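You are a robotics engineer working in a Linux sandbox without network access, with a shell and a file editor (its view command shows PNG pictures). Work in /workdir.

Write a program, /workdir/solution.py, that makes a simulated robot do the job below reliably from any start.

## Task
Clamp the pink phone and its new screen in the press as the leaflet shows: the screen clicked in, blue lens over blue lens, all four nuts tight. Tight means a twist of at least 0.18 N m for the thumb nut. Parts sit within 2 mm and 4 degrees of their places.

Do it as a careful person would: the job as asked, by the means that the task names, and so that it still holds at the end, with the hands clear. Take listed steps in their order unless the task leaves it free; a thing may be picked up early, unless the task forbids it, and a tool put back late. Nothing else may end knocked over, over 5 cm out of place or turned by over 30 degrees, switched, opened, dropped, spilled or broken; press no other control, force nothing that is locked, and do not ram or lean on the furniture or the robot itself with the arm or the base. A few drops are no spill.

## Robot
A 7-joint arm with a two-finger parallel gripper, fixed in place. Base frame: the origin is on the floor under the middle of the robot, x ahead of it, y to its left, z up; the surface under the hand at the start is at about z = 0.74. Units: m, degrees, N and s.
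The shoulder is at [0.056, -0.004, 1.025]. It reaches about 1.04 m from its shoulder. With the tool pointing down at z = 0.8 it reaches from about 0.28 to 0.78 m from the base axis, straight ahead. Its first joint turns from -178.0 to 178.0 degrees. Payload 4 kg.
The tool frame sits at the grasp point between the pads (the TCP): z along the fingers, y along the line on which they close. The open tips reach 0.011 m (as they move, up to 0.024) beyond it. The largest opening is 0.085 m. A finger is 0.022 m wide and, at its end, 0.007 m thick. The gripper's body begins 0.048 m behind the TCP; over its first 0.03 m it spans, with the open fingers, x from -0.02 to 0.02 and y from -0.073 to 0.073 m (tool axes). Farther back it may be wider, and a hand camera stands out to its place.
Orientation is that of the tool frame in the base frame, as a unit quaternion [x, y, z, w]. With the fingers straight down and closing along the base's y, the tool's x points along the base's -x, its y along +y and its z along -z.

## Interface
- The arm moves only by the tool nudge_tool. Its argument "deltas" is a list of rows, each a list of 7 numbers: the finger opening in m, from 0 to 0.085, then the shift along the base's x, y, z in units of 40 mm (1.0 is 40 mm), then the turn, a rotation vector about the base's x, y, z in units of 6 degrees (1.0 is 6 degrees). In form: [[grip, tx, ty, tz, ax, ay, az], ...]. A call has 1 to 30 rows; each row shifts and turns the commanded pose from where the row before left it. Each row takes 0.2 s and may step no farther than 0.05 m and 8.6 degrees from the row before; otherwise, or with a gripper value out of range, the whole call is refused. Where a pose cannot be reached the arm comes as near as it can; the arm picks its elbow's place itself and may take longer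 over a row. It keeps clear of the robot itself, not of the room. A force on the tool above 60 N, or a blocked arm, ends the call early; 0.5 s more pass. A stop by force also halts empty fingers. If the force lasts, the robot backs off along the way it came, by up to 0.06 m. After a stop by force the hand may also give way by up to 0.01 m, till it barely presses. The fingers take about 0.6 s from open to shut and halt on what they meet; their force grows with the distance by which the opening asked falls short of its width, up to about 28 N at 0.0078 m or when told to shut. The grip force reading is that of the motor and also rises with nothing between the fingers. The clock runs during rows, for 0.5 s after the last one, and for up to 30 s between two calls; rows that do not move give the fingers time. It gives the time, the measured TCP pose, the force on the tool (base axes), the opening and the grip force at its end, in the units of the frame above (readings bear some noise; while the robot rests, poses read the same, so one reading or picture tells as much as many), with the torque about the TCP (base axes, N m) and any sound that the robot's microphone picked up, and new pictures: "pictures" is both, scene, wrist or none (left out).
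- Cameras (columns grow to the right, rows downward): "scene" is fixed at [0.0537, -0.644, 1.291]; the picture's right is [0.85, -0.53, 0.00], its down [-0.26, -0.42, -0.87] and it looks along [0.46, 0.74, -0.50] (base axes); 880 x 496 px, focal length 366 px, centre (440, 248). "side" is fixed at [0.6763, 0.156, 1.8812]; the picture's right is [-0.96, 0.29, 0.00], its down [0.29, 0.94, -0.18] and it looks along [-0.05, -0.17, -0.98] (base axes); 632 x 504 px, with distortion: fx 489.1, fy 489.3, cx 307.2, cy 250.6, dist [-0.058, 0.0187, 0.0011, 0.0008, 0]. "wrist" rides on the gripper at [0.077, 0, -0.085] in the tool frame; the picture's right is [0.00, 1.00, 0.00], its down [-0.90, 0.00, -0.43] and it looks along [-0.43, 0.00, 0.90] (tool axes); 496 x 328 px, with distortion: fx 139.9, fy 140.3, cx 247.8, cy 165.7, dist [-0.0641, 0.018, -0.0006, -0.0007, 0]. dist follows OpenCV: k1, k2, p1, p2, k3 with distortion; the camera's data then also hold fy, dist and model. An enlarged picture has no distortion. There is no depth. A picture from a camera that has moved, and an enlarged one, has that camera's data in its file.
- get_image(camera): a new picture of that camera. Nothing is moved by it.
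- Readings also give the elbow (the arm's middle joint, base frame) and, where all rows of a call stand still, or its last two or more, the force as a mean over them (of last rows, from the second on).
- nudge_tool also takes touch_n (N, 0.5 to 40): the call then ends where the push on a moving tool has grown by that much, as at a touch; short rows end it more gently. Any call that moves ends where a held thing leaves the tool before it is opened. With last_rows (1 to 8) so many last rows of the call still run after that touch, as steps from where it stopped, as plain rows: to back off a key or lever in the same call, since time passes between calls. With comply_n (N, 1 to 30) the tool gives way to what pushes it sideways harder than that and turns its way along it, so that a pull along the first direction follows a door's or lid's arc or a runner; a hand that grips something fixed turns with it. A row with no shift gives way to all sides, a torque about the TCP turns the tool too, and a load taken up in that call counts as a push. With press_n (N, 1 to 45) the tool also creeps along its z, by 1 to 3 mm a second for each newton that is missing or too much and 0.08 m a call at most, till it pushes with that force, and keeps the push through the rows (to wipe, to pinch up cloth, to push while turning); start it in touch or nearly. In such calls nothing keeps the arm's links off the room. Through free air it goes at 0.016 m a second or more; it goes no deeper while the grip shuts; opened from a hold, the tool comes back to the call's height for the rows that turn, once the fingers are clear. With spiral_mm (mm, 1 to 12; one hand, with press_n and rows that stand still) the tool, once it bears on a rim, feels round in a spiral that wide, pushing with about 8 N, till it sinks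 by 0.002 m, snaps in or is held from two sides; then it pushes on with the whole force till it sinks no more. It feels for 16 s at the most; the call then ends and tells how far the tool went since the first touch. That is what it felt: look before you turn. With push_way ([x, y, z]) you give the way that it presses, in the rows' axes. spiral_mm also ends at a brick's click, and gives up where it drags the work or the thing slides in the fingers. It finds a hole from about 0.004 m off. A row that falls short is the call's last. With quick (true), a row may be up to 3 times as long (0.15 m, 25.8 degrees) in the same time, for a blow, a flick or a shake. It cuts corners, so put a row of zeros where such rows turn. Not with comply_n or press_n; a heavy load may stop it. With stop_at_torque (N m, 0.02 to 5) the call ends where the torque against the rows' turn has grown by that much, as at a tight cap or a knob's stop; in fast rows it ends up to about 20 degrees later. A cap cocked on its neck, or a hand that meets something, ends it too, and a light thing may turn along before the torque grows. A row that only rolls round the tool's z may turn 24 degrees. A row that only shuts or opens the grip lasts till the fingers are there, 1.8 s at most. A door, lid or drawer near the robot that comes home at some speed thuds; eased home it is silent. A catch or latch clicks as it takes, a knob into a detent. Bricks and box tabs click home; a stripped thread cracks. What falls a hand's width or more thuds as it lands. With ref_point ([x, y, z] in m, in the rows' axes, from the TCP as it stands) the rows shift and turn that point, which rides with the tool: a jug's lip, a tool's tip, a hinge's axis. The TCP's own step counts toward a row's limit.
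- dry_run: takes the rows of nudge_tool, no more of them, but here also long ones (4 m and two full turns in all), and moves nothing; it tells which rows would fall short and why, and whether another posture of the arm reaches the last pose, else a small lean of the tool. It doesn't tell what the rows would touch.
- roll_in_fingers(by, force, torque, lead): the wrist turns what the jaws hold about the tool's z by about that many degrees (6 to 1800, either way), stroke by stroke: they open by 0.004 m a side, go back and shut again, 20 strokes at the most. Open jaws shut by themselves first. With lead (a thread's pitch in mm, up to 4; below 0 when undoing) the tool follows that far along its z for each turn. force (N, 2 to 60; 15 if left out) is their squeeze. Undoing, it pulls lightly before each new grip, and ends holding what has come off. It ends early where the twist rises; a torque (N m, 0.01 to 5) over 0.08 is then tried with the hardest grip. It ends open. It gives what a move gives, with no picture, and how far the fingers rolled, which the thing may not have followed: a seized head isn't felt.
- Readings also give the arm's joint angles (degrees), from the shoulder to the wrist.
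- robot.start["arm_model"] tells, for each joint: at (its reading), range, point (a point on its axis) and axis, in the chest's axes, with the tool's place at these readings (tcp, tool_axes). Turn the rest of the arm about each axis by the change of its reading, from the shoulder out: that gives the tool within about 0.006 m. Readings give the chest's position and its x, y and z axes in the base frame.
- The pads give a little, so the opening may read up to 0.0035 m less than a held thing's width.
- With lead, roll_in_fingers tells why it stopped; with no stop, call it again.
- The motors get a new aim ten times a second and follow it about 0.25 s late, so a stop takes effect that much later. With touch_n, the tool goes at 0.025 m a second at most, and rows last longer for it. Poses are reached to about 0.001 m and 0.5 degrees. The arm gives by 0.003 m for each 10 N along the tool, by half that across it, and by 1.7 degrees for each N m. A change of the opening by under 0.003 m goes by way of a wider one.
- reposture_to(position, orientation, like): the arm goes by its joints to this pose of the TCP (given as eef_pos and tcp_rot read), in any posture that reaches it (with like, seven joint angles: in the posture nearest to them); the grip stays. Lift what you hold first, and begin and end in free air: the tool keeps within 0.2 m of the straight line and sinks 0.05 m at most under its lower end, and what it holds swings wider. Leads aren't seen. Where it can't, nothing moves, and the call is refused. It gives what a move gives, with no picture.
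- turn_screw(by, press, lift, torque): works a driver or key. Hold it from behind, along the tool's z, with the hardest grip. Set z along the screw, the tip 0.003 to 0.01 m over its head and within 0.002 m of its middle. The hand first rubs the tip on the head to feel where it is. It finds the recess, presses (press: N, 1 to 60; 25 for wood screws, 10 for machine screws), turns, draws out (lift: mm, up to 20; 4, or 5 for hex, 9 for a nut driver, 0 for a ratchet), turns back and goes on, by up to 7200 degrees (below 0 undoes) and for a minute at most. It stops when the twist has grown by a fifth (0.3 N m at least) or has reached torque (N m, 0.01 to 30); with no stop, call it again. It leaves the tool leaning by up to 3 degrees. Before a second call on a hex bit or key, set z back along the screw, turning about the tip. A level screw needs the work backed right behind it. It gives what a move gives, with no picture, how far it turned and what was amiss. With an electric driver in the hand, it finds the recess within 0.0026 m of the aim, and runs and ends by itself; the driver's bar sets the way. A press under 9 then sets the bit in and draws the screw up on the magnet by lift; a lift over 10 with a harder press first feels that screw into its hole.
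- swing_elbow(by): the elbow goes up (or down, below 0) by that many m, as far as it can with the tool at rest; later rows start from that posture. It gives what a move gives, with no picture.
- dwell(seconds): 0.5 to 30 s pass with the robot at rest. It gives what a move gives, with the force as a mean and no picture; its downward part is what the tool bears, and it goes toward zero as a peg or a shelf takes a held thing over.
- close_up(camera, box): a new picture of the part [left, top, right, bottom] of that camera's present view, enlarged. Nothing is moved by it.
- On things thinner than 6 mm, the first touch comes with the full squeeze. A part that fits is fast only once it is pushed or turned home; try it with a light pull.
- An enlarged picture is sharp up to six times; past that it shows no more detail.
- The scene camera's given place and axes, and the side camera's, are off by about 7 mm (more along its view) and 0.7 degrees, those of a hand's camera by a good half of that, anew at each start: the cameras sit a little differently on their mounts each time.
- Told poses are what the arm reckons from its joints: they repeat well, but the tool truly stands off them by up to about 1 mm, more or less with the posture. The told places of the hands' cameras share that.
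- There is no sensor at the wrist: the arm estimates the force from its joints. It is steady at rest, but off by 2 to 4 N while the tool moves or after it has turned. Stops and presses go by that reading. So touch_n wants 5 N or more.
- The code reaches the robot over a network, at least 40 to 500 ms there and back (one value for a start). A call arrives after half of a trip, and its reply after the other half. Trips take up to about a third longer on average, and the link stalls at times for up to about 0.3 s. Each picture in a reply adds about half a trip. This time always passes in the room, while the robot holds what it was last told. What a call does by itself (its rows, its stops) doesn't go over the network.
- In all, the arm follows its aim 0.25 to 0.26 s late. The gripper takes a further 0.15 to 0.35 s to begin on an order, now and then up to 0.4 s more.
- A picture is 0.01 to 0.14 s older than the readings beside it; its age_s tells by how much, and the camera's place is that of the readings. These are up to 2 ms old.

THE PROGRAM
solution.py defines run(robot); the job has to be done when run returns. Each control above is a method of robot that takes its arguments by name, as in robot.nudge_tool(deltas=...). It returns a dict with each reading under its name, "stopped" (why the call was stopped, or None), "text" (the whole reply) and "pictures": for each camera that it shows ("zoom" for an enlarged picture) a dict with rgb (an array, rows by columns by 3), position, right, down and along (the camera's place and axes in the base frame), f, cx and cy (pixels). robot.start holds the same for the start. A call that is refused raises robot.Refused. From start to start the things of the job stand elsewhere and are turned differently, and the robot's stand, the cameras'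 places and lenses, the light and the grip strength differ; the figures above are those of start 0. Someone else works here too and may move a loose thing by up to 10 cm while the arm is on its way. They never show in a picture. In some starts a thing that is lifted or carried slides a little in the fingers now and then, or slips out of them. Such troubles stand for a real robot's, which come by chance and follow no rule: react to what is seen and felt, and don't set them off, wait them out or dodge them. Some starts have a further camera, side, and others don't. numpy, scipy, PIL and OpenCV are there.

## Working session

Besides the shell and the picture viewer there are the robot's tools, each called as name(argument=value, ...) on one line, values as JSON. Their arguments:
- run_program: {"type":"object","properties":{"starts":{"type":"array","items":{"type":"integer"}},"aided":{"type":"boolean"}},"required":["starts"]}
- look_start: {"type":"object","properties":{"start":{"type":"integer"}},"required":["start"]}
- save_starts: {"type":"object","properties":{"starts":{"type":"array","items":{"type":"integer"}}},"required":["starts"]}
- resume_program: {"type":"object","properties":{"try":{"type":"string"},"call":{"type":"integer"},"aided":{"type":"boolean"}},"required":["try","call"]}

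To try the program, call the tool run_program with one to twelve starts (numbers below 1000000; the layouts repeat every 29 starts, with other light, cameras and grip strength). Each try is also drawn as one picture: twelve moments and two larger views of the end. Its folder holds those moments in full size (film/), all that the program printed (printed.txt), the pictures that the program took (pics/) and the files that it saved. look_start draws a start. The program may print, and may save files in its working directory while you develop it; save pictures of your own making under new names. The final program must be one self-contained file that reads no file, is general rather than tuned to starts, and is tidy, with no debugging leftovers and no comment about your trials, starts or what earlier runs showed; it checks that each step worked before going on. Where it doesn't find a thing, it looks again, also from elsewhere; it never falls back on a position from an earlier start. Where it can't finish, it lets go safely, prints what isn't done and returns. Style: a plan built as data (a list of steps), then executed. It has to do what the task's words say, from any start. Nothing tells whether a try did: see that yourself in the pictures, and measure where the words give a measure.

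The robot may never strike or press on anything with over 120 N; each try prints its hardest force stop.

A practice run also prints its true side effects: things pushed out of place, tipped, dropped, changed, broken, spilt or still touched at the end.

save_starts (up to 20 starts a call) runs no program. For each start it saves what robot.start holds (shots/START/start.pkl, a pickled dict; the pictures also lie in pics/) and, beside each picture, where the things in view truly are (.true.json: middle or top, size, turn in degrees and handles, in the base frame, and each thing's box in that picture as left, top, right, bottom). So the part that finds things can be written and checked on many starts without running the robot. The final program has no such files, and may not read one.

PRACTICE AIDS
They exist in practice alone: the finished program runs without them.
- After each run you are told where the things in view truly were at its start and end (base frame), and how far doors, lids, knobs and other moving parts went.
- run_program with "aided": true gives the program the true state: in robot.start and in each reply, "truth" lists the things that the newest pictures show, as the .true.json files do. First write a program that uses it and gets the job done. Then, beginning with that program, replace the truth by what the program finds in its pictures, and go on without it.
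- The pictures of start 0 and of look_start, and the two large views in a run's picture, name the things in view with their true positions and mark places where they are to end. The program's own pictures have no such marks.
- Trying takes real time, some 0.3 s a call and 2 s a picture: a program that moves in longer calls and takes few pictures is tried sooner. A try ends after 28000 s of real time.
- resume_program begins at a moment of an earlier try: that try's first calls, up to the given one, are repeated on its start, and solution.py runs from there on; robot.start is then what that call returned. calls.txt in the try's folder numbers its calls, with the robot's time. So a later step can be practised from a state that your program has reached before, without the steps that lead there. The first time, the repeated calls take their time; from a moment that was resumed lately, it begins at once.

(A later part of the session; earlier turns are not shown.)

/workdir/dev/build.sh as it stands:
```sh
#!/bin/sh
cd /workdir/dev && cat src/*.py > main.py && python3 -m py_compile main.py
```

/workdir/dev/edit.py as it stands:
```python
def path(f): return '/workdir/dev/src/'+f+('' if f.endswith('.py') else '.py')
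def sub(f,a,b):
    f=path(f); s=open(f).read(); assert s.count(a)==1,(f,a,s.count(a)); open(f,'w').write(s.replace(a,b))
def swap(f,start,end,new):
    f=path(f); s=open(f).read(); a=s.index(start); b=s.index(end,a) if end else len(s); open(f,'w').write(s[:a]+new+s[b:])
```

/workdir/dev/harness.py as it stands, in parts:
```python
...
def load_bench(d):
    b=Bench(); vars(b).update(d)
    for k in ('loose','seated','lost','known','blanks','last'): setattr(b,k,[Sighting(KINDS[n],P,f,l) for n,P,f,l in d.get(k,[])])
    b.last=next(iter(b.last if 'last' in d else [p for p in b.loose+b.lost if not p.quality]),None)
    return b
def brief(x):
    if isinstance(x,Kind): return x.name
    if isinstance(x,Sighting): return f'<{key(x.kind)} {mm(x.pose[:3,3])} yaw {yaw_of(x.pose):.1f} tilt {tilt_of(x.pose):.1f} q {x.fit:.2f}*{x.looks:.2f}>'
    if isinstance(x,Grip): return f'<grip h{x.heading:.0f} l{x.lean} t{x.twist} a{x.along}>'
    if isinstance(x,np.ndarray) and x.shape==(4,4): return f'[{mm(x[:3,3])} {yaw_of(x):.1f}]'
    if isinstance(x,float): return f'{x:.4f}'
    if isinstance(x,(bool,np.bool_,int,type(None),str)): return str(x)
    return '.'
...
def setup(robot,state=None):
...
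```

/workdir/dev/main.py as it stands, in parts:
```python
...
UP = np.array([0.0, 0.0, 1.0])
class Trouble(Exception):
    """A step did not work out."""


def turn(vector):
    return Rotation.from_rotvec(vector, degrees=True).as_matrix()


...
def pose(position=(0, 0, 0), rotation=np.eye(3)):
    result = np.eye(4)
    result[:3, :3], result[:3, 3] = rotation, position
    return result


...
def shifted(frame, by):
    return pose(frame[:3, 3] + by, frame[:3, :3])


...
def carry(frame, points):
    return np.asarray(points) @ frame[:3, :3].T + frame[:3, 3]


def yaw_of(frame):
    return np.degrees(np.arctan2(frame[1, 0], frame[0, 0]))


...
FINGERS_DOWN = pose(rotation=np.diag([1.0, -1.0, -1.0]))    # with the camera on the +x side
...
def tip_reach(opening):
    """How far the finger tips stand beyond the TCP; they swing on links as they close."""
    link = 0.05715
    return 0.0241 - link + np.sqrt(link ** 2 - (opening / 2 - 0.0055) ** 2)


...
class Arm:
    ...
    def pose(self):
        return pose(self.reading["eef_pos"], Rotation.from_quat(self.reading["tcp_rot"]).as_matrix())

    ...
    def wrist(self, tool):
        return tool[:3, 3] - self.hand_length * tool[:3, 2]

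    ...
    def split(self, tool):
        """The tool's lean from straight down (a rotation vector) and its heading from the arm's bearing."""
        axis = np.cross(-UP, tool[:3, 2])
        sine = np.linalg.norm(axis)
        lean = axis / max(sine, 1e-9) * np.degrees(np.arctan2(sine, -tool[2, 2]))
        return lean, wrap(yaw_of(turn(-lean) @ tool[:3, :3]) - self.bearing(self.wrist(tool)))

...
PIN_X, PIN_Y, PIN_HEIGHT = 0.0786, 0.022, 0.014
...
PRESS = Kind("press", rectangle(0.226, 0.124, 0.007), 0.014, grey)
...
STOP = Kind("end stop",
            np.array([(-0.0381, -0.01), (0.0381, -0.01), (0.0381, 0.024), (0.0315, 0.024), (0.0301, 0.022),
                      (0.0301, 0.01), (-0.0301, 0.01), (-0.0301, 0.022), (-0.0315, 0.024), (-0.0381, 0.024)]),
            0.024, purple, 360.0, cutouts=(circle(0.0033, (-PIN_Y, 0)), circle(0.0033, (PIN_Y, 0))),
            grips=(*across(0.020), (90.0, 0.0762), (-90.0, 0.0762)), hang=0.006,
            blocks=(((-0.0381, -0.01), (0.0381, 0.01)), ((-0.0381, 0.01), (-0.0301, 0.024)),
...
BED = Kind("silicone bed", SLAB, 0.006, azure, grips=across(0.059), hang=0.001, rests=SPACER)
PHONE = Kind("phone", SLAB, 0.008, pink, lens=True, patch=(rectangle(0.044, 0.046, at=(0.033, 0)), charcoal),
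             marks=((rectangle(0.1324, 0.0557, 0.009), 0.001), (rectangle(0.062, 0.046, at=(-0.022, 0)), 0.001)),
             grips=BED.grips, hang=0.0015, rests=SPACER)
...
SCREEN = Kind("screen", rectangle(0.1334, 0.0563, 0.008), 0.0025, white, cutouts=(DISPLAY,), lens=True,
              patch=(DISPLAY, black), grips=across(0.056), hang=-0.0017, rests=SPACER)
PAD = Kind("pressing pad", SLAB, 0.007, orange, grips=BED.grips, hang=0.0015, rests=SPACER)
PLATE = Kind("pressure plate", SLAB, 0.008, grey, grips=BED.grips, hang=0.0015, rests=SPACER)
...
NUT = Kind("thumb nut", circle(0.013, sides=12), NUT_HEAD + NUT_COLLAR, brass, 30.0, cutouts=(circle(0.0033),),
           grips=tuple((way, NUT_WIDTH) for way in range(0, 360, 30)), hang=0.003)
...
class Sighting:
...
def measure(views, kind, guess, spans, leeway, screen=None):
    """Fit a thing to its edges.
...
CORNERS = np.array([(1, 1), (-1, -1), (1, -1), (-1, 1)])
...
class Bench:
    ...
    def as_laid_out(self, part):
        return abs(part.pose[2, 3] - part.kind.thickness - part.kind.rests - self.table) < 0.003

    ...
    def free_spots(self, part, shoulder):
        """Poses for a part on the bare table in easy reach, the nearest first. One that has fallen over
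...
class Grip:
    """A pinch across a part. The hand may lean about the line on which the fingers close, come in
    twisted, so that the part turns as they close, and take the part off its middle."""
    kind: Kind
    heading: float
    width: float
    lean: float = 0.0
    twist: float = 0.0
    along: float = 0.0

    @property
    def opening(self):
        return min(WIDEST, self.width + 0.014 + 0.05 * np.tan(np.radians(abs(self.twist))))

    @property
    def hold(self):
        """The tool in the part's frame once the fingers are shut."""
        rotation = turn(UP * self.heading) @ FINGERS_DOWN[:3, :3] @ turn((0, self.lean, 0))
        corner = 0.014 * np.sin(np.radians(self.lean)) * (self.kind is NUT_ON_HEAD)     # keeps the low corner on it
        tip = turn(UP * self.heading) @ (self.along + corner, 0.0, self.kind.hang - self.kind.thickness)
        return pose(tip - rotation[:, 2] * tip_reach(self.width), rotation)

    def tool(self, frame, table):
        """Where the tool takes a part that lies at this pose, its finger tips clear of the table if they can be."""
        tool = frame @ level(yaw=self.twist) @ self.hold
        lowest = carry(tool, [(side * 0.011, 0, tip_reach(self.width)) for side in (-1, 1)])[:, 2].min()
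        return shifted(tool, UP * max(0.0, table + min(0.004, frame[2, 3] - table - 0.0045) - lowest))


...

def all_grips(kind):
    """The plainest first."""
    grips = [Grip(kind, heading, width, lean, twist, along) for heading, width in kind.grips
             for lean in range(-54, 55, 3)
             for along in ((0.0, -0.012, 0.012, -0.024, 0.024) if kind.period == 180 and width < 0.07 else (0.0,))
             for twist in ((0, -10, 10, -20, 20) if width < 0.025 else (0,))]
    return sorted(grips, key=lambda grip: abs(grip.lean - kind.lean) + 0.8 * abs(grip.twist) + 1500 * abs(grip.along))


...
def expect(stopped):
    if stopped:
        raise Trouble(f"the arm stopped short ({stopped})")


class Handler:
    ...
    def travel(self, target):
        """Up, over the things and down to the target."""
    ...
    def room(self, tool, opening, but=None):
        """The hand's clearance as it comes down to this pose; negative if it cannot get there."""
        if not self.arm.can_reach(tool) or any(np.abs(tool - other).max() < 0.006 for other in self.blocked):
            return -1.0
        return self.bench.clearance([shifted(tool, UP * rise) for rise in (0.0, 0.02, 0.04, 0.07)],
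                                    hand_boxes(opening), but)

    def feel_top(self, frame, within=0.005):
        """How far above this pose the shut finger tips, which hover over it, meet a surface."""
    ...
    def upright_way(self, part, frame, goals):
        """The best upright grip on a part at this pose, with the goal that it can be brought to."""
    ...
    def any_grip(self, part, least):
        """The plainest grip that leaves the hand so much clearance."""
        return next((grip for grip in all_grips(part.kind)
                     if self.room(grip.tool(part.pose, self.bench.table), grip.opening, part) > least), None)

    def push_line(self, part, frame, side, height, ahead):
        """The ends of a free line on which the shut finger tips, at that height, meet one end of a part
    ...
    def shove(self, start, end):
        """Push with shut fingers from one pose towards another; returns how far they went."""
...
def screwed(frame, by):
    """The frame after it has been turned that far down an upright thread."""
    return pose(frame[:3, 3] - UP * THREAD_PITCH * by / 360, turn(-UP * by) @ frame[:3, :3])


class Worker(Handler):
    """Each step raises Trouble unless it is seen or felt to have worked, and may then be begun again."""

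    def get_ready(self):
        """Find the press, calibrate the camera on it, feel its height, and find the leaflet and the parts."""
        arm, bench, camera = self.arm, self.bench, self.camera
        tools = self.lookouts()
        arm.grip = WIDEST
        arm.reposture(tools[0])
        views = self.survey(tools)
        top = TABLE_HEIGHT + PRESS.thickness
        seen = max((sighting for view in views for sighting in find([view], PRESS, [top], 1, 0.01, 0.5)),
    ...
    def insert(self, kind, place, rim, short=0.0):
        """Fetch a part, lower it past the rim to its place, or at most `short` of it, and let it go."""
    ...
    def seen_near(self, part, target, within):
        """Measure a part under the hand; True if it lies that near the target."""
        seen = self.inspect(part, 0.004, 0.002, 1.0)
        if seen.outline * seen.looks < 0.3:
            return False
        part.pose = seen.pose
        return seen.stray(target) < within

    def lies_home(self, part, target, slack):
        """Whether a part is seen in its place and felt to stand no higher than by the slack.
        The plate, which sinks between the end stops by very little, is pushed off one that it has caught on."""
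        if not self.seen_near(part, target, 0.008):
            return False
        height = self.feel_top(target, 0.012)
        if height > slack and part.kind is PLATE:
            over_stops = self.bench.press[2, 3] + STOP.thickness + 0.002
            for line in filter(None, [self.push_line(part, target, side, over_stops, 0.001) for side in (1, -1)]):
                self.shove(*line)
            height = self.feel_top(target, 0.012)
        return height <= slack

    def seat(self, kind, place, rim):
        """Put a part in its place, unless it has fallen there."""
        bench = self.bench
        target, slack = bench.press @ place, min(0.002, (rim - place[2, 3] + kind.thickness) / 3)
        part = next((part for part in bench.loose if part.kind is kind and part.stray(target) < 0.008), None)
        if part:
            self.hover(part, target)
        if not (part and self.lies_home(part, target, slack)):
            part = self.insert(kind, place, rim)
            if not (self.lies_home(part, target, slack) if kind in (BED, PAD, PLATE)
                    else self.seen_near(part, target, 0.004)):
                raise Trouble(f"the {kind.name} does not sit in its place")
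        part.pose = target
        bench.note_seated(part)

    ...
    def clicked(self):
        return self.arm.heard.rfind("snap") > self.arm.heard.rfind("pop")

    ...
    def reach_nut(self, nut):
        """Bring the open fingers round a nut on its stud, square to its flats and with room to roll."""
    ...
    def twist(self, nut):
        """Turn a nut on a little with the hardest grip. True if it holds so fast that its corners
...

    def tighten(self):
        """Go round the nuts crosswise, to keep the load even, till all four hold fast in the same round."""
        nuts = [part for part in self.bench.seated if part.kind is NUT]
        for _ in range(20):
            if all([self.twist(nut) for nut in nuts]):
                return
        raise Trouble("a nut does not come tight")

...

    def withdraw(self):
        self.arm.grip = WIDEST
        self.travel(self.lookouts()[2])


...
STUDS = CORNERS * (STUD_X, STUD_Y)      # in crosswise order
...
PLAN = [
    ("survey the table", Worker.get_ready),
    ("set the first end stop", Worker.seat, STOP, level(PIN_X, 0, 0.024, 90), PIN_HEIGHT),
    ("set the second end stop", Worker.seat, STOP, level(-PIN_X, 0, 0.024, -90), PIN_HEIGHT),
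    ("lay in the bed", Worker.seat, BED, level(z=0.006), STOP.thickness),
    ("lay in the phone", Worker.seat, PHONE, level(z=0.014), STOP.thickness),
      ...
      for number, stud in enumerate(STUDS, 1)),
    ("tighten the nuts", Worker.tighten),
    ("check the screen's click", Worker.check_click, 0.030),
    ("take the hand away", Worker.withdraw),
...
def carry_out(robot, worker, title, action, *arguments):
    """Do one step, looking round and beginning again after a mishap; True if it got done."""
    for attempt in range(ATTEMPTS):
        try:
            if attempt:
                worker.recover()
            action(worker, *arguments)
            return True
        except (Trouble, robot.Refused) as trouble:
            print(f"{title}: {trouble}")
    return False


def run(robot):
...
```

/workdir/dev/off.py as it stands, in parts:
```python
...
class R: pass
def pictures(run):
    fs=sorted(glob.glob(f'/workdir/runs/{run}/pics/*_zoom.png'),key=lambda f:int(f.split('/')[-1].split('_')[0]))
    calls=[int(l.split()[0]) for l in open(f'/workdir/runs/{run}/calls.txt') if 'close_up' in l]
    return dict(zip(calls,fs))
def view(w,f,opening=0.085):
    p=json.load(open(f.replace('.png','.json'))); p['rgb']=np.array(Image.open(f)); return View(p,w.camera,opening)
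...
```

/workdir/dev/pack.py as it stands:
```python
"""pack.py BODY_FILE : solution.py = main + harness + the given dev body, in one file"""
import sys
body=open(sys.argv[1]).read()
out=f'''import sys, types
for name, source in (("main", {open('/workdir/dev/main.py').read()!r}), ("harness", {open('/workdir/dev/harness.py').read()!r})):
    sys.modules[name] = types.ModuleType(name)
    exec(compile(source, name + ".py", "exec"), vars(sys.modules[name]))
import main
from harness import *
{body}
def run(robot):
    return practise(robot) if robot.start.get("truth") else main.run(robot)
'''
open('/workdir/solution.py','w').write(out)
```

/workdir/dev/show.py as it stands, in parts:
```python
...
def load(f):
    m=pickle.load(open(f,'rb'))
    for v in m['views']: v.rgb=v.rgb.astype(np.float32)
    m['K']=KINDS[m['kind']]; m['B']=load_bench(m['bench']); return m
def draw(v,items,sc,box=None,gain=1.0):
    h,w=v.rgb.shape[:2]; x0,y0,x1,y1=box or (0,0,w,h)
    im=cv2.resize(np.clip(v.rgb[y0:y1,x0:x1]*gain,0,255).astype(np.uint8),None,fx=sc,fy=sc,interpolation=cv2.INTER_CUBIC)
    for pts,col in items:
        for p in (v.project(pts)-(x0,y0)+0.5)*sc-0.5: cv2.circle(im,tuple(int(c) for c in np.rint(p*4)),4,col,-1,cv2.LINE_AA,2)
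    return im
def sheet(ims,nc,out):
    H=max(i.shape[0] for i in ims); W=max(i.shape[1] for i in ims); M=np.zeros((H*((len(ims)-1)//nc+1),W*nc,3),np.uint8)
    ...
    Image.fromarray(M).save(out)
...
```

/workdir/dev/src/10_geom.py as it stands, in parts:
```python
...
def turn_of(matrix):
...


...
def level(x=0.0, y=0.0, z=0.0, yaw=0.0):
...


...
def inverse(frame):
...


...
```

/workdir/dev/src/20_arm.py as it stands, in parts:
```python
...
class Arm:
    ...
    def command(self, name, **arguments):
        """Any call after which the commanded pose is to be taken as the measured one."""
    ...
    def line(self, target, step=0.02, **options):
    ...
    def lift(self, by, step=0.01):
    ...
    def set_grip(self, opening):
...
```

View /tmp/w.png

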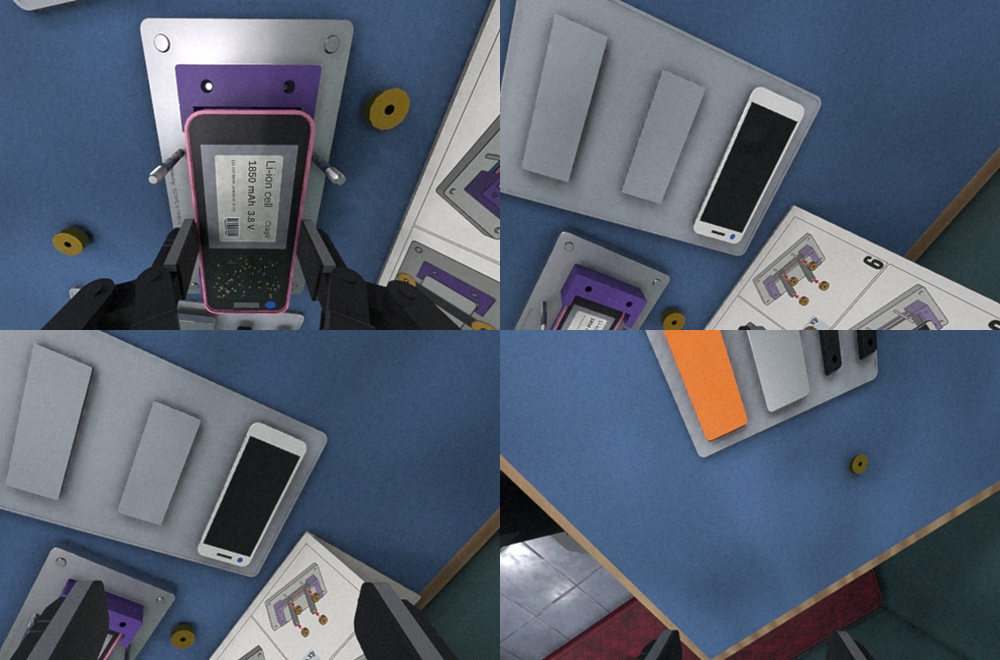

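```bash
cd /workdir/dev; sed -n 306,350p ../runs/030_start24/calls.txt | tr '\n' ';'; echo; cat > /tmp/d24.py <<'E'
import sys; sys.path.insert(0,'/workdir/dev')
from off import *
st=pickle.load(open('/workdir/runs/030_start24/state_off.pkl','rb'))
r=R(); r.start=st['start']; w=Worker(r); w.camera.error=st['error']; b=w.bench=load_bench(st['bench'])
print('cam err',mm(w.camera.error[:3,3]),turn_of(w.camera.error))
pics=pictures('030_start24'); b.loose=[]
ims=[]
for c,K,z in ((156,BED,.006),(296,PAD,.022),(319,PLATE,.052),(321,PLATE,.037),(336,PLATE,.030),(357,PLATE,.030),(359,PLATE,.030),(370,PLATE,.030)):
    v=view(w,pics[c],0.07)
    pr=measure([v],PRESS,b.press,(0.003,0.003,0.001,0,0,0.5),(0.002,0.002,0.0003,0.05,0.05,0.3))
    s=measure([v],K,b.press@level(z=z),(0.004,0.004,0.003,2,2,2),(0.02,0.02,0.002,2,2,20))
    d=inverse(pr.pose)@s.pose
    print(c,K.name,'press',mm((inverse(b.press)@pr.pose)[:3,3]),'%.2f'%pr.fit,'part',mm(d[:3,3]),np.round(turn_of(d),1),'%.2f'%s.outline)
    if c in (321,336,359,370): ims.append(draw(v,[],1.5))
sheet(ims,2,'/tmp/w.png')
E
OMP_NUM_THREADS=1 python3 /tmp/d24.py
```

```text
306 480.5 s close_up;307 481.7 s nudge_tool;308 484.0 s nudge_tool;309 484.8 s nudge_tool;310 485.6 s nudge_tool;311 487.3 s nudge_tool;312 488.8 s nudge_tool;313 490.1 s nudge_tool;314 496.8 s nudge_tool;315 497.6 s nudge_tool;316 498.6 s nudge_tool;317 499.5 s nudge_tool;318 500.3 s nudge_tool;319 500.5 s close_up;320 501.7 s nudge_tool;321 501.9 s close_up;322 502.9 s nudge_tool;323 503.8 s nudge_tool;324 504.6 s nudge_tool;325 505.4 s nudge_tool;326 506.3 s nudge_tool;327 507.1 s nudge_tool;328 508.0 s nudge_tool;329 508.8 s nudge_tool;330 509.6 s nudge_tool;331 510.5 s nudge_tool;332 512.8 s nudge_tool;333 514.7 s nudge_tool;334 516.3 s nudge_tool;335 517.8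 s nudge_tool;336 517.9 s close_up;337 519.9 s nudge_tool;338 520.9 s nudge_tool;339 525.5 s nudge_tool;340 527.2 s nudge_tool;341 528.6 s nudge_tool;342 530.1 s nudge_tool;343 535.3 s nudge_tool;344 536.6 s nudge_tool;345 537.4 s nudge_tool;346 537.5 s close_up;347 538.5 s nudge_tool;348 540.8 s nudge_tool;349 541.6 s nudge_tool;350 543.2 s nudge_tool;
cam err [-0.4 -0.6 -3.6] [ 0.02638687 -0.569963    0.45912299]
156 silicone bed press [-0.  -0.1 -0.4] 0.00 part [-0.2  0.1  5.8] [ 0.   0.1 -0.2] 1.00
296 pressing pad press [-0.  -0.  -0.3] 0.00 part [-0.5  0.5 21.7] [ 0.2 -0.2 -0.1] 1.00
319 pressure plate press [-0.9  0.3 -0.3] 0.63 part [ 0.1  0.7 52.5] [-0.5  0.1 -0.3] 0.96
321 pressure plate press [-1.  -0.1 -0.4] 0.60 part [ 0.2  0.2 37.2] [-0.3  0.1 -0.3] 0.96
336 pressure plate press [-0.1 -0.2 -0.4] 0.09 part [-1.7  0.6 30.9] [0.4 1.2 0.1] 0.96
357 pressure plate press [-0.4 -1.2 -0.1] 0.15 part [-1.8  2.2 30.9] [ 0.2  0.8 -0.2] 0.62
359 pressure plate press [-0.4  0.1 -0.2] 0.52 part [-2.2  0.9 31.5] [-0.7 -0.2  0.3] 0.71
370 pressure plate press [-0.2  0.2 -0.3] 0.65 part [-1.7  0.7 30. ] [-0.2  0.5  0.2] 0.49
```

View /tmp/w.png

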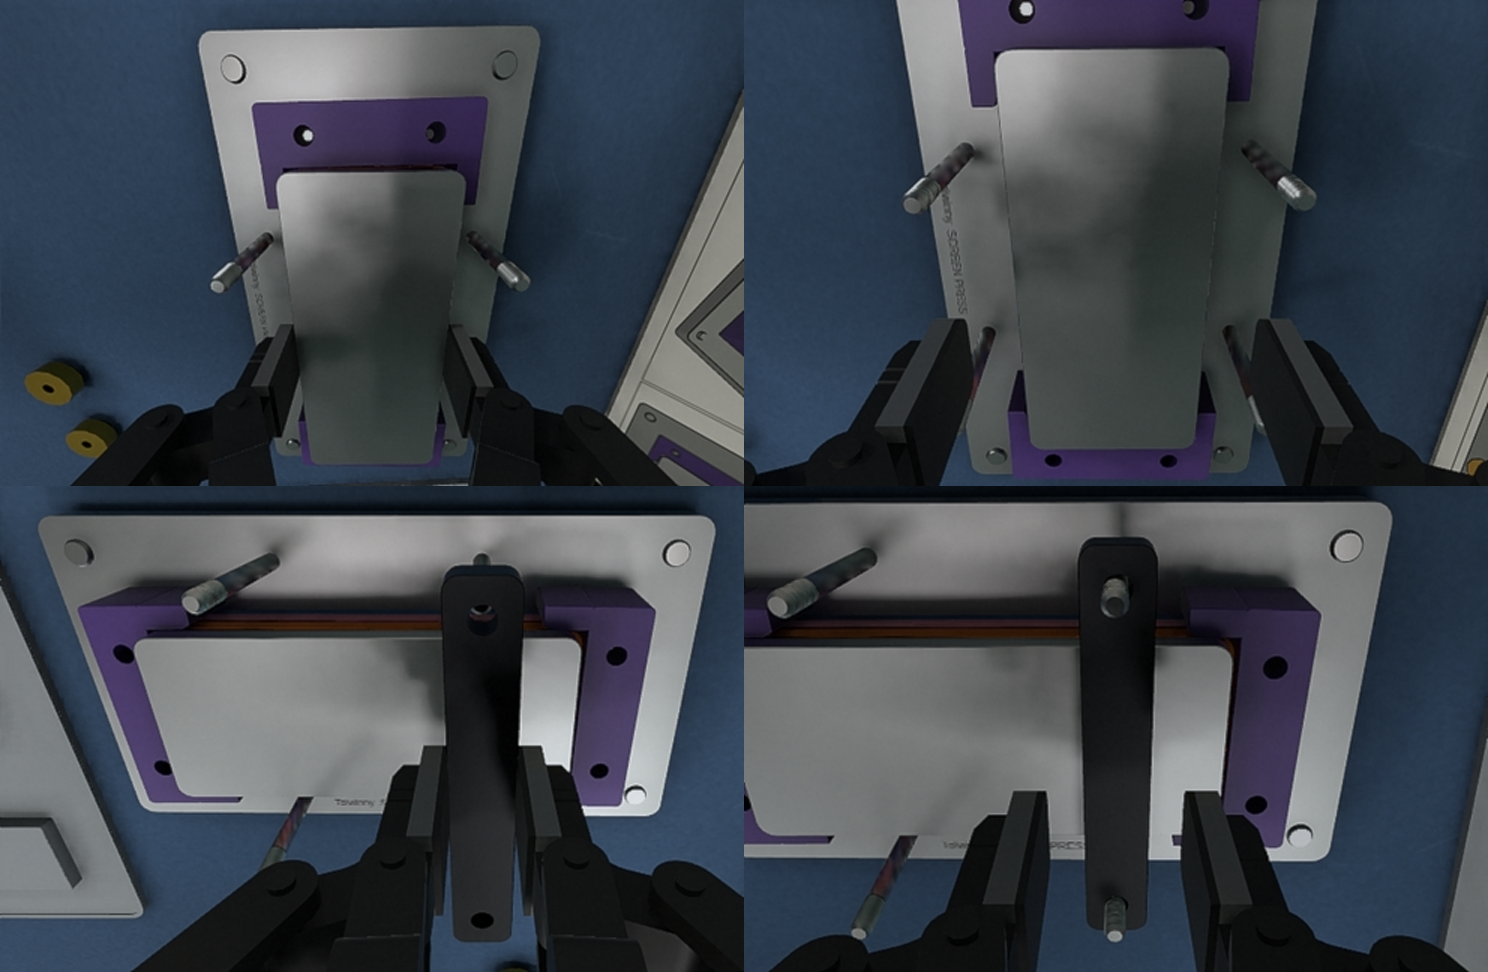

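```bash
cd /workdir/dev; sed -n 1362,1389p ../runs/030_start23/calls.txt | tr '\n' ';'; echo; cat > body_p.py <<'E'
def practise(robot):
    w,px=setup(robot,'/workdir/runs/030_start23/state_off.pkl')
    b,arm=w.bench,w.arm; arm.aim=arm.pose; arm.grip=0.0391; b.loose=[]
    nuts=[Sighting(NUT,b.press@level(*s,0.0532),1,1) for s in STUDS]
    b.seated=[Sighting(PLATE,b.press@level(z=0.029),1,1)]+nuts
    def note(what):
        print(what,repr(arm.heard),'t',arm.reading['time_s']); arm.heard=''
    def truth():
        r=px.get_image(camera='scene'); ts=r.get('truth') or []
        for t in ts:
            if any(k in t['name'] for k in ('phone body','phone screen')): print('   ',t)
        print('   heard in picture reply:',r.get('heard'),sorted(r))
    print('start',{k:v for k,v in robot.start.items() if k in ('heard','grip_width','eef_pos')})
    arm.lift(0.04); arm.command('dwell',seconds=10); note('lifted and waited'); truth()
    def turn_by(nut,by):
        w.reach_nut(nut); o=arm.grip; arm.set_grip(0.0); t0=arm.reading['torque'][2]; row=[]
        for _ in range(abs(by)//10):
            arm.line(screwed(arm.aim,np.sign(by)*10)); nut.pose=screwed(nut.pose,np.sign(by)*10)
            row.append((round(arm.reading['torque'][2]-t0,2),round(arm.opening*1e3,1),arm.heard)); arm.heard=''
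        arm.set_grip(o); print('  turn',by,row)
    for i,nut in enumerate(nuts):
        f=w.twist(nut); note(f'twist {i} {f}')
    arm.lift(0.04); note('lifted'); truth()
    for i,nut in enumerate(nuts):
        turn_by(nut,-40); note(f'slacken {i}')
    arm.lift(0.04); note('lifted'); truth()
    for k in range(2):
        for i,nut in enumerate(nuts):
            f=w.twist(nut); note(f'twist {i} {f}')
    arm.lift(0.04); note('lifted'); truth()
E
sed -i 's/if robot.start.get("truth") else/if robot.start.get("truth") or robot.start["time_s"] > 0 else/' pack.py; python3 pack.py body_p.py
```

```text
1362 2761.8 s nudge_tool;1363 2763.2 s nudge_tool;1364 2764.7 s nudge_tool;1365 2766.2 s nudge_tool;1366 2767.7 s nudge_tool;1367 2769.6 s nudge_tool;1368 2770.9 s nudge_tool;1369 2773.8 s nudge_tool;1370 2774.9 s nudge_tool;1371 2776.0 s nudge_tool;1372 2778.0 s nudge_tool;1373 2779.1 s nudge_tool;1374 2781.2 s nudge_tool;1375 2782.8 s nudge_tool;1376 2784.7 s nudge_tool;1377 2786.6 s nudge_tool;1378 2787.9 s nudge_tool;1379 2789.0 s nudge_tool;1380 2790.1 s nudge_tool;1381 2791.9 s nudge_tool;1382 2793.6 s nudge_tool;1383 2795.7 s nudge_tool;1384 2800.2 s nudge_tool;1385 2801.3 s nudge_tool;1386 2802.4 s nudge_tool;1387 2803.7 s nudge_tool;1388 2804.8 s nudge_tool;1389 2805.2 s close_up;
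```

resume_program(try="030_start23", call=1376, aided=true)

```text
start 23: the program ran to its end; ended at 3112 s after 201 calls; force stops 0; side effects: none; picture: runs/032_start23/film.png
truly, at the start (base frame, m): end stop middle [0.894, -0.222, 0.752], turned -123.0 degrees; end stop middle [0.778, 0.436, 0.752], turned 107.0 degrees; silicone bed middle [0.504, 0.307, 0.754], turned -89.0 degrees; pink phone body middle [0.592, 0.308, 0.755], turned -89.0 degrees; pressing pad middle [0.487, -0.205, 0.754], turned -89.0 degrees; pressure plate middle [0.575, -0.203, 0.755], turned -89.0 degrees; cross bar middle [0.641, -0.202, 0.756], turned -89.0 degrees; cross bar middle [0.689, -0.201, 0.756], turned -89.0 degrees; white phone screen middle [0.68, 0.31, 0.752], turned -89.0 degrees; thumb nut middle [0.488, 0.101, 0.747], turned 164.0 degrees; thumb nut middle [0.545, 0.169, 0.747], turned -160.0 degrees; thumb nut middle [0.729, -0.056, 0.747], turned 117.0 degrees; thumb nut middle [0.745, 0.068, 0.747], turned -125.0 degrees; press parts board middle [0.575, -0.203, 0.745], turned -89.0 degrees
truly, at the end (base frame, m): end stop middle [0.64, 0.142, 0.766], turned 90.0 degrees; end stop middle [0.64, -0.002, 0.767], turned -90.0 degrees; silicone bed middle [0.64, 0.071, 0.757], turned -90.0 degrees; pink phone body middle [0.639, 0.071, 0.763], turned -90.0 degrees; pressing pad middle [0.639, 0.071, 0.771], turned 90.0 degrees; pressure plate middle [0.64, 0.071, 0.779], turned 90.0 degrees; cross bar middle [0.64, 0.035, 0.788], turned 0.0 degrees; cross bar middle [0.641, 0.106, 0.788], turned 0.0 degrees; white phone screen middle [0.639, 0.071, 0.767], turned -90.0 degrees; thumb nut middle [0.687, 0.034, 0.8], turned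 14.0 degrees; thumb nut middle [0.593, 0.106, 0.8], turned 133.0 degrees; thumb nut middle [0.593, 0.034, 0.8], turned -41.0 degrees; thumb nut middle [0.687, 0.106, 0.8], turned 104.0 degrees; screen press leaflet middle [0.883, 0.089, 0.873], turned -89.0 degrees; phone parts board middle [0.592, 0.308, 0.745], turned -89.0 degrees; press parts board middle [0.575, -0.203, 0.745], turned -89.0 degrees
start {'eef_pos': [0.6874, 0.1046, 0.819], 'grip_width': 0.0391}
lifted and waited '' t 2797.5
    {'name': 'pink phone body', 'centre': [0.639, 0.071, 0.763], 'size': [0.136, 0.059, 0.008], 'yaw': -90.0, 'tilt': 0, 'foot_top_z': [0.76, 0.767]}
    {'name': 'white phone screen', 'centre': [0.639, 0.071, 0.767], 'size': [0.133, 0.056, 0.003], 'yaw': -90.0, 'tilt': 0, 'foot_top_z': [0.765, 0.768]}
   heard in picture reply: None ['pictures', 'stopped', 'taken', 'text', 'truth']
twist 0 True 'snappop' t 2813.6
twist 1 True 'snappopsnappop' t 2833.1
twist 2 True '' t 2848.1
twist 3 True 'snappop' t 2867.2
lifted '' t 2869.1
    {'name': 'pink phone body', 'centre': [0.639, 0.071, 0.763], 'size': [0.136, 0.059, 0.008], 'yaw': -90.0, 'tilt': 0, 'foot_top_z': [0.759, 0.767]}
    {'name': 'white phone screen', 'centre': [0.639, 0.071, 0.767], 'size': [0.133, 0.056, 0.003], 'yaw': -90.0, 'tilt': 0, 'foot_top_z': [0.765, 0.768]}
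   heard in picture reply: None ['pictures', 'stopped', 'taken', 'text', 'truth']
  turn -40 [(-0.2, 24.5, ''), (-0.26, 24.5, ''), (-0.24, 24.1, ''), (-0.21, 24.1, '')]
slacken 0 '' t 2889.1
  turn -40 [(-0.18, 25.2, ''), (-0.05, 24.1, 'snap'), (-0.14, 24.1, 'pop'), (-0.14, 24.1, '')]
slacken 1 '' t 2909.7
  turn -40 [(-0.1, 24.1, ''), (-0.41, 24.5, 'snap'), (-0.09, 24.5, 'pop'), (-0.36, 24.5, 'snap')]
slacken 2 '' t 2927.9
  turn -40 [(-0.34, 24.1, ''), (-0.1, 24.1, 'pop'), (-0.17, 24.1, ''), (-0.16, 24.1, '')]
slacken 3 '' t 2947.5
lifted '' t 2949.4
    {'name': 'pink phone body', 'centre': [0.639, 0.071, 0.764], 'size': [0.136, 0.059, 0.008], 'yaw': -90.0, 'tilt': 0, 'foot_top_z': [0.76, 0.768]}
    {'name': 'white phone screen', 'centre': [0.639, 0.071, 0.767], 'size': [0.133, 0.056, 0.003], 'yaw': -90.0, 'tilt': 0, 'foot_top_z': [0.765, 0.768]}
   heard in picture reply: None ['pictures', 'stopped', 'taken', 'text', 'truth']
twist 0 True 'snappop' t 2973.1
twist 1 True '' t 2993.2
twist 2 False 'snap' t 3015.9
twist 3 True 'pop' t 3041.8
twist 0 True '' t 3057.2
twist 1 True '' t 3075.8
twist 2 True '' t 3094.1
twist 3 True '' t 3109.3
lifted '' t 3111.2
    {'name': 'pink phone body', 'centre': [0.639, 0.071, 0.763], 'size': [0.136, 0.059, 0.008], 'yaw': -90.0, 'tilt': 0, 'foot_top_z': [0.76, 0.767]}
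    {'name': 'white phone screen', 'centre': [0.639, 0.071, 0.767], 'size': [0.133, 0.056, 0.003], 'yaw': -90.0, 'tilt': 0, 'foot_top_z': [0.765, 0.768]}
   heard in picture reply: None ['pictures', 'stopped', 'taken', 'text', 'truth']
```

```bash
cd /workdir/dev; cp main_D.py ../solution.py; python3 - <<'E'
from edit import *
sub('10_geom','''    """A step did not work out."""
''','''    """A step did not work out."""


class Defeat(Trouble):
    """A step did not work out, and beginning it again would not help."""
''')
sub('65_grip','''twisted, so that the part turns as they close, and take the part off its middle."""''',
'''twisted, so that the part turns as they close, and take the part off its middle. To reach farther
    it may also lean sideways, with one finger lower than the other by the step."""''')
sub('65_grip','''    along: float = 0.0
''','''    along: float = 0.0
    step: float = 0.0
''')
sub('65_grip','''        rotation = turn(UP * self.heading) @ FINGERS_DOWN[:3, :3] @ turn((0, self.lean, 0))
''','''        cant = turn((np.degrees(np.arctan(self.step / self.width)), 0, 0))
        rotation = turn(UP * self.heading) @ cant @ FINGERS_DOWN[:3, :3] @ turn((0, self.lean, 0))
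''')
sub('65_grip','''        tip = turn(UP * self.heading) @ (self.along + corner, 0.0, self.kind.hang - self.kind.thickness)
''','''        depth = self.kind.thickness - self.kind.hang + abs(self.step) / 2
        tip = turn(UP * self.heading) @ (self.along + corner, 0.0, -depth)
''')
sub('65_grip','''for side in (-1, 1)])[:, 2].min()
''','''for side in (-1, 1)])[:, 2].min()
        lowest -= 0.6 * abs(self.step)
''')
sub('65_grip','''def all_grips(kind):
    """The plainest first."""
    grips = [Grip(kind, heading, width, lean, twist, along) for heading, width in kind.grips
''','''def all_grips(kind, step):
    """The plainest first."""
    grips = [Grip(kind, heading, width, lean, twist, along, step) for heading, width in kind.grips
''')
sub('70_work','''        return next((grip for grip in all_grips(part.kind)
''','''        raised = part.kind.rests and self.bench.as_laid_out(part)
        steps = (0.0, 0.003, -0.003, 0.006, -0.006) if raised else (0.0,)
        return next((grip for step in steps for grip in all_grips(part.kind, step)
                     if not step or abs(grip.lean) <= 24
''')
swap('75_build','    def lies_home(','    def seat(','''    def lies_home(self, part, target, slack):
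        """Whether a part is seen in its place and felt to stand no higher than by the slack."""
        if not self.seen_near(part, target, 0.008):
            return False
        return self.level_plate(part, target) if part.kind is PLATE else self.feel_top(target, 0.012) <= slack

    def level_plate(self, plate, target):
        """The plate sinks between the end stops by very little. Feel its corners, and push it off a stop
        that it has caught on; True if it then lies flat."""
        def flat():
            self.arm.set_grip(0.0)
            self.travel(shifted(target @ level(yaw=heading) @ FINGERS_DOWN, UP * 0.055))
            return all(self.feel_top(target @ level(*corner), 0.01) < 0.001 for corner in CORNERS * (0.05, 0.016))

        heading, over_stops = yaw_of(self.arm.aim) - yaw_of(target), self.bench.press[2, 3] + STOP.thickness + 0.002
        if flat():
            return True
        for line in filter(None, [self.push_line(plate, target, side, over_stops, 0.001) for side in (1, -1)]):
            self.shove(*line)
        return flat()

''')
swap('75_build','    def tighten(','    def withdraw(','''    def ease(self, nut):
        arm = self.arm
        self.reach_nut(nut)
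        opening = arm.grip
        arm.set_grip(0.0)
        expect(arm.line(screwed(arm.aim, -55)))
        nut.pose = screwed(nut.pose, -55)
        arm.set_grip(opening)

    def nuts(self, order):
        nuts = [part for part in self.bench.seated if part.kind is NUT]
        return [nuts[index] for index in order]

    def tighten(self, order):
        """Go round the nuts crosswise, to keep the load even, till all four hold fast in the same round."""
        for _ in range(20):
            if all([self.twist(nut) for nut in self.nuts(order)]):
                return
        raise Trouble("a nut does not come tight")

    def keep_click(self, *orders):
        """While the screen was last heard to pop, ease the nuts and tighten them in another order."""
        for order in orders:
            if self.clicked() and not self.eased:
                return
            self.eased = True
            for nut in self.nuts(order):
                self.ease(nut)
            self.tighten(order)
            self.eased = False
        if not self.clicked():
            raise Defeat("the screen was last heard to pop out")

''')
sub('75_build','''and may then be begun again."""
''','''and may then be begun again."""
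    eased = False       # whether the nuts have been slackened since they were last found tight
''')
sub('80_plan','''("tighten the nuts", Worker.tighten),''','''("tighten the nuts", Worker.tighten, (0, 1, 2, 3)),''')
sub('80_plan','''Worker.check_click, 0.030),''','''Worker.keep_click, (1, 0, 3, 2), (2, 3, 0, 1)),''')
sub('80_plan','''            print(f"{title}: {trouble}")
''','''            print(f"{title}: {trouble}")
            if isinstance(trouble, Defeat):
                break
''')
E
sh build.sh; awk 'length>120' main.py; cat > /tmp/d16.py <<'E'
import sys,time; sys.path.insert(0,'/workdir/dev')
from off import *
st=pickle.load(open('/workdir/runs/030_start16/state_off.pkl','rb'))
r=R(); r.start=st['start']; w=Worker(r); w.camera.error=st['error']; b=w.bench=load_bench(st['bench'])
s=next(p for p in b.loose if p.kind is SCREEN)
b.loose=[p for p in b.loose if p.kind not in (STOP,BED,PHONE)]
t=time.time(); g=w.any_grip(s,0.003); print(g and (brief(g),g.step),time.time()-t)
T=g.tool(s.pose,b.table); print('far',np.linalg.norm(w.arm.wrist(T)-w.arm.shoulder))
print('tip corners above table',mm(carry(T,[(x,y,tip_reach(g.width)) for y in (-.028,.028) for x in (-.011,.011)])[:,2]-b.table),'screen top',mm(s.pose[2,3]-b.table))
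ih=inverse(T)@s.pose; goals=[b.press@level(z=0.015)]
for spot in b.free_spots(s,w.arm.shoulder):
    if w.room(spot@inverse(ih),g.width+0.01,s)>0.003 and w.upright_way(s,spot,goals): print('spot',brief(spot)); break
print(time.time()-t)
E
OMP_NUM_THREADS=1 timeout 60 python3 /tmp/d16.py; cd ../runs; python3 - <<'E'
import glob,re
v=[]
for f in glob.glob('02[6-9]_start*/trace.txt'):
    on=False
    for l in open(f):
        if l.startswith(' > lies_home'): on='pressure plate' in l
        if l.startswith(' < lies_home'): on=False
        if on and l.startswith(' < feel_top'): v.append(round(float(l.split()[-1])*1e3,1))
print(sorted(v))
E
```

```text
('<grip h0 l-15 t0 a0.0>', 0.006) 0.045980215072631836
far 0.7158226250200691
tip corners above table [16.2 10.6 10.3  4.6] screen top 13.6
spot [[535.  440.  742.5] -80.4]
0.05543398857116699
[-0.3, -0.1, -0.1, 0.0, 0.0, 0.1, 0.7, 0.7, 0.7, 0.7, 0.8, 0.8, 0.8, 0.8, 0.8, 0.8, 0.9, 0.9, 0.9, 0.9, 0.9, 0.9, 0.9, 0.9, 0.9, 0.9, 0.9, 0.9, 0.9, 0.9, 0.9, 0.9, 0.9, 0.9, 0.9, 0.9, 0.9, 0.9, 0.9, 0.9, 1.0, 1.0, 1.0, 1.0, 1.0, 1.0, 1.0, 1.0, 1.0, 1.0, 1.0, 1.0, 1.0, 1.0, 1.0, 1.0, 1.0, 1.0, 1.1, 1.1, 1.1, 1.1, 1.1, 1.1, 1.1, 1.1, 1.1, 1.1, 1.1, 1.1, 1.1, 1.2, 1.2, 1.2, 1.2, 1.2, 1.2, 1.3, 1.3, 1.3, 1.7]
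```

```bash
cd /workdir/dev; cat > /tmp/mock.py <<'E'
import sys,time; sys.path.insert(0,'/workdir/dev')
from off import *
st=pickle.load(open('/workdir/runs/030_start24/state_off.pkl','rb'))
class Fake:
    def __init__(s): s.start=st['start']; s.T=None; s.floor=0; s.n=0; s.low=9
    def nudge_tool(s,deltas,**k):
        stop=None; s.n+=1
        for r in deltas:
            assert np.linalg.norm(r[1:4])*0.04<=0.05 and np.linalg.norm(r[4:])*6<=8.6
            T=pose(s.T[:3,3]+np.array(r[1:4])*0.04,turn(np.array(r[4:])*6)@s.T[:3,:3])
            if r[0]==0 and T[2,3]-tip_reach(0)<s.floor(T) and 'touch_n' in k:
                s.T=T.copy(); s.T[2,3]=s.floor(T)+tip_reach(0); stop='touch'; break
            s.T=T
        return dict(s.start,eef_pos=s.T[:3,3].tolist(),tcp_rot=Rotation.from_matrix(s.T[:3,:3]).as_quat().tolist(),grip_width=s.width(deltas[-1][0]),stopped=stop)
for caught in (0,1):
    r=Fake(); w=Worker(r); b=w.bench=load_bench(st['bench']); target=b.press@level(z=0.03)
    plate=Sighting(PLATE,target,1,1); b.loose=[plate]
    b.seated=[Sighting(STOP,b.press@level(PIN_X,0,0.024,90)),Sighting(STOP,b.press@level(-PIN_X,0,0.024,-90)),Sighting(PAD,b.press@level(z=0.022))]
    r.width=lambda g:g
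    r.floor=lambda T: 0 if abs((inverse(target)@T)[0,3])>0.066 else target[2,3]+(0.002 if caught and r.n<25 and (inverse(target)@T)[0,3]<0 else 0)
    r.T=shifted(target@level(yaw=180)@Grip(PLATE,0,0.059).hold,UP*0.035); w.arm.reading=r.nudge_tool([[0.07,0,0,0,0,0,0]]); w.arm.aim=w.arm.pose
    print('level_plate',w.level_plate(plate,target),r.n)
b.seated+=[plate]+[Sighting(NUT,b.press@level(*s,0.0532),1,1) for s in STUDS]; b.loose=[]
r.floor=lambda T:0; ws=cycle([0.024,0.024,0.0252]); r.width=lambda g: g or next(ws)
w.arm.heard='snap'; print(carry_out(r,w,*PLAN[14]),carry_out(r,w,*PLAN[15]),r.n)
r.Refused=KeyError; w.arm.heard='snappop'; print(carry_out(r,w,*PLAN[15]),r.n,carry_out(r,w,*PLAN[16]))
E
OMP_NUM_THREADS=1 timeout 50 python3 /tmp/mock.py && cp main.py ../solution.py && cp main.py main_E.py && echo copied
```

```text
level_plate True 26
level_plate True 61
True True 101
check the screen's click: the screen was last heard to pop out
False 255 True
copied
```

```bash
cd /workdir && cmp solution.py dev/main_E.py && python -m py_compile solution.py && wc -l solution.py
```

```text
1774 solution.py
```

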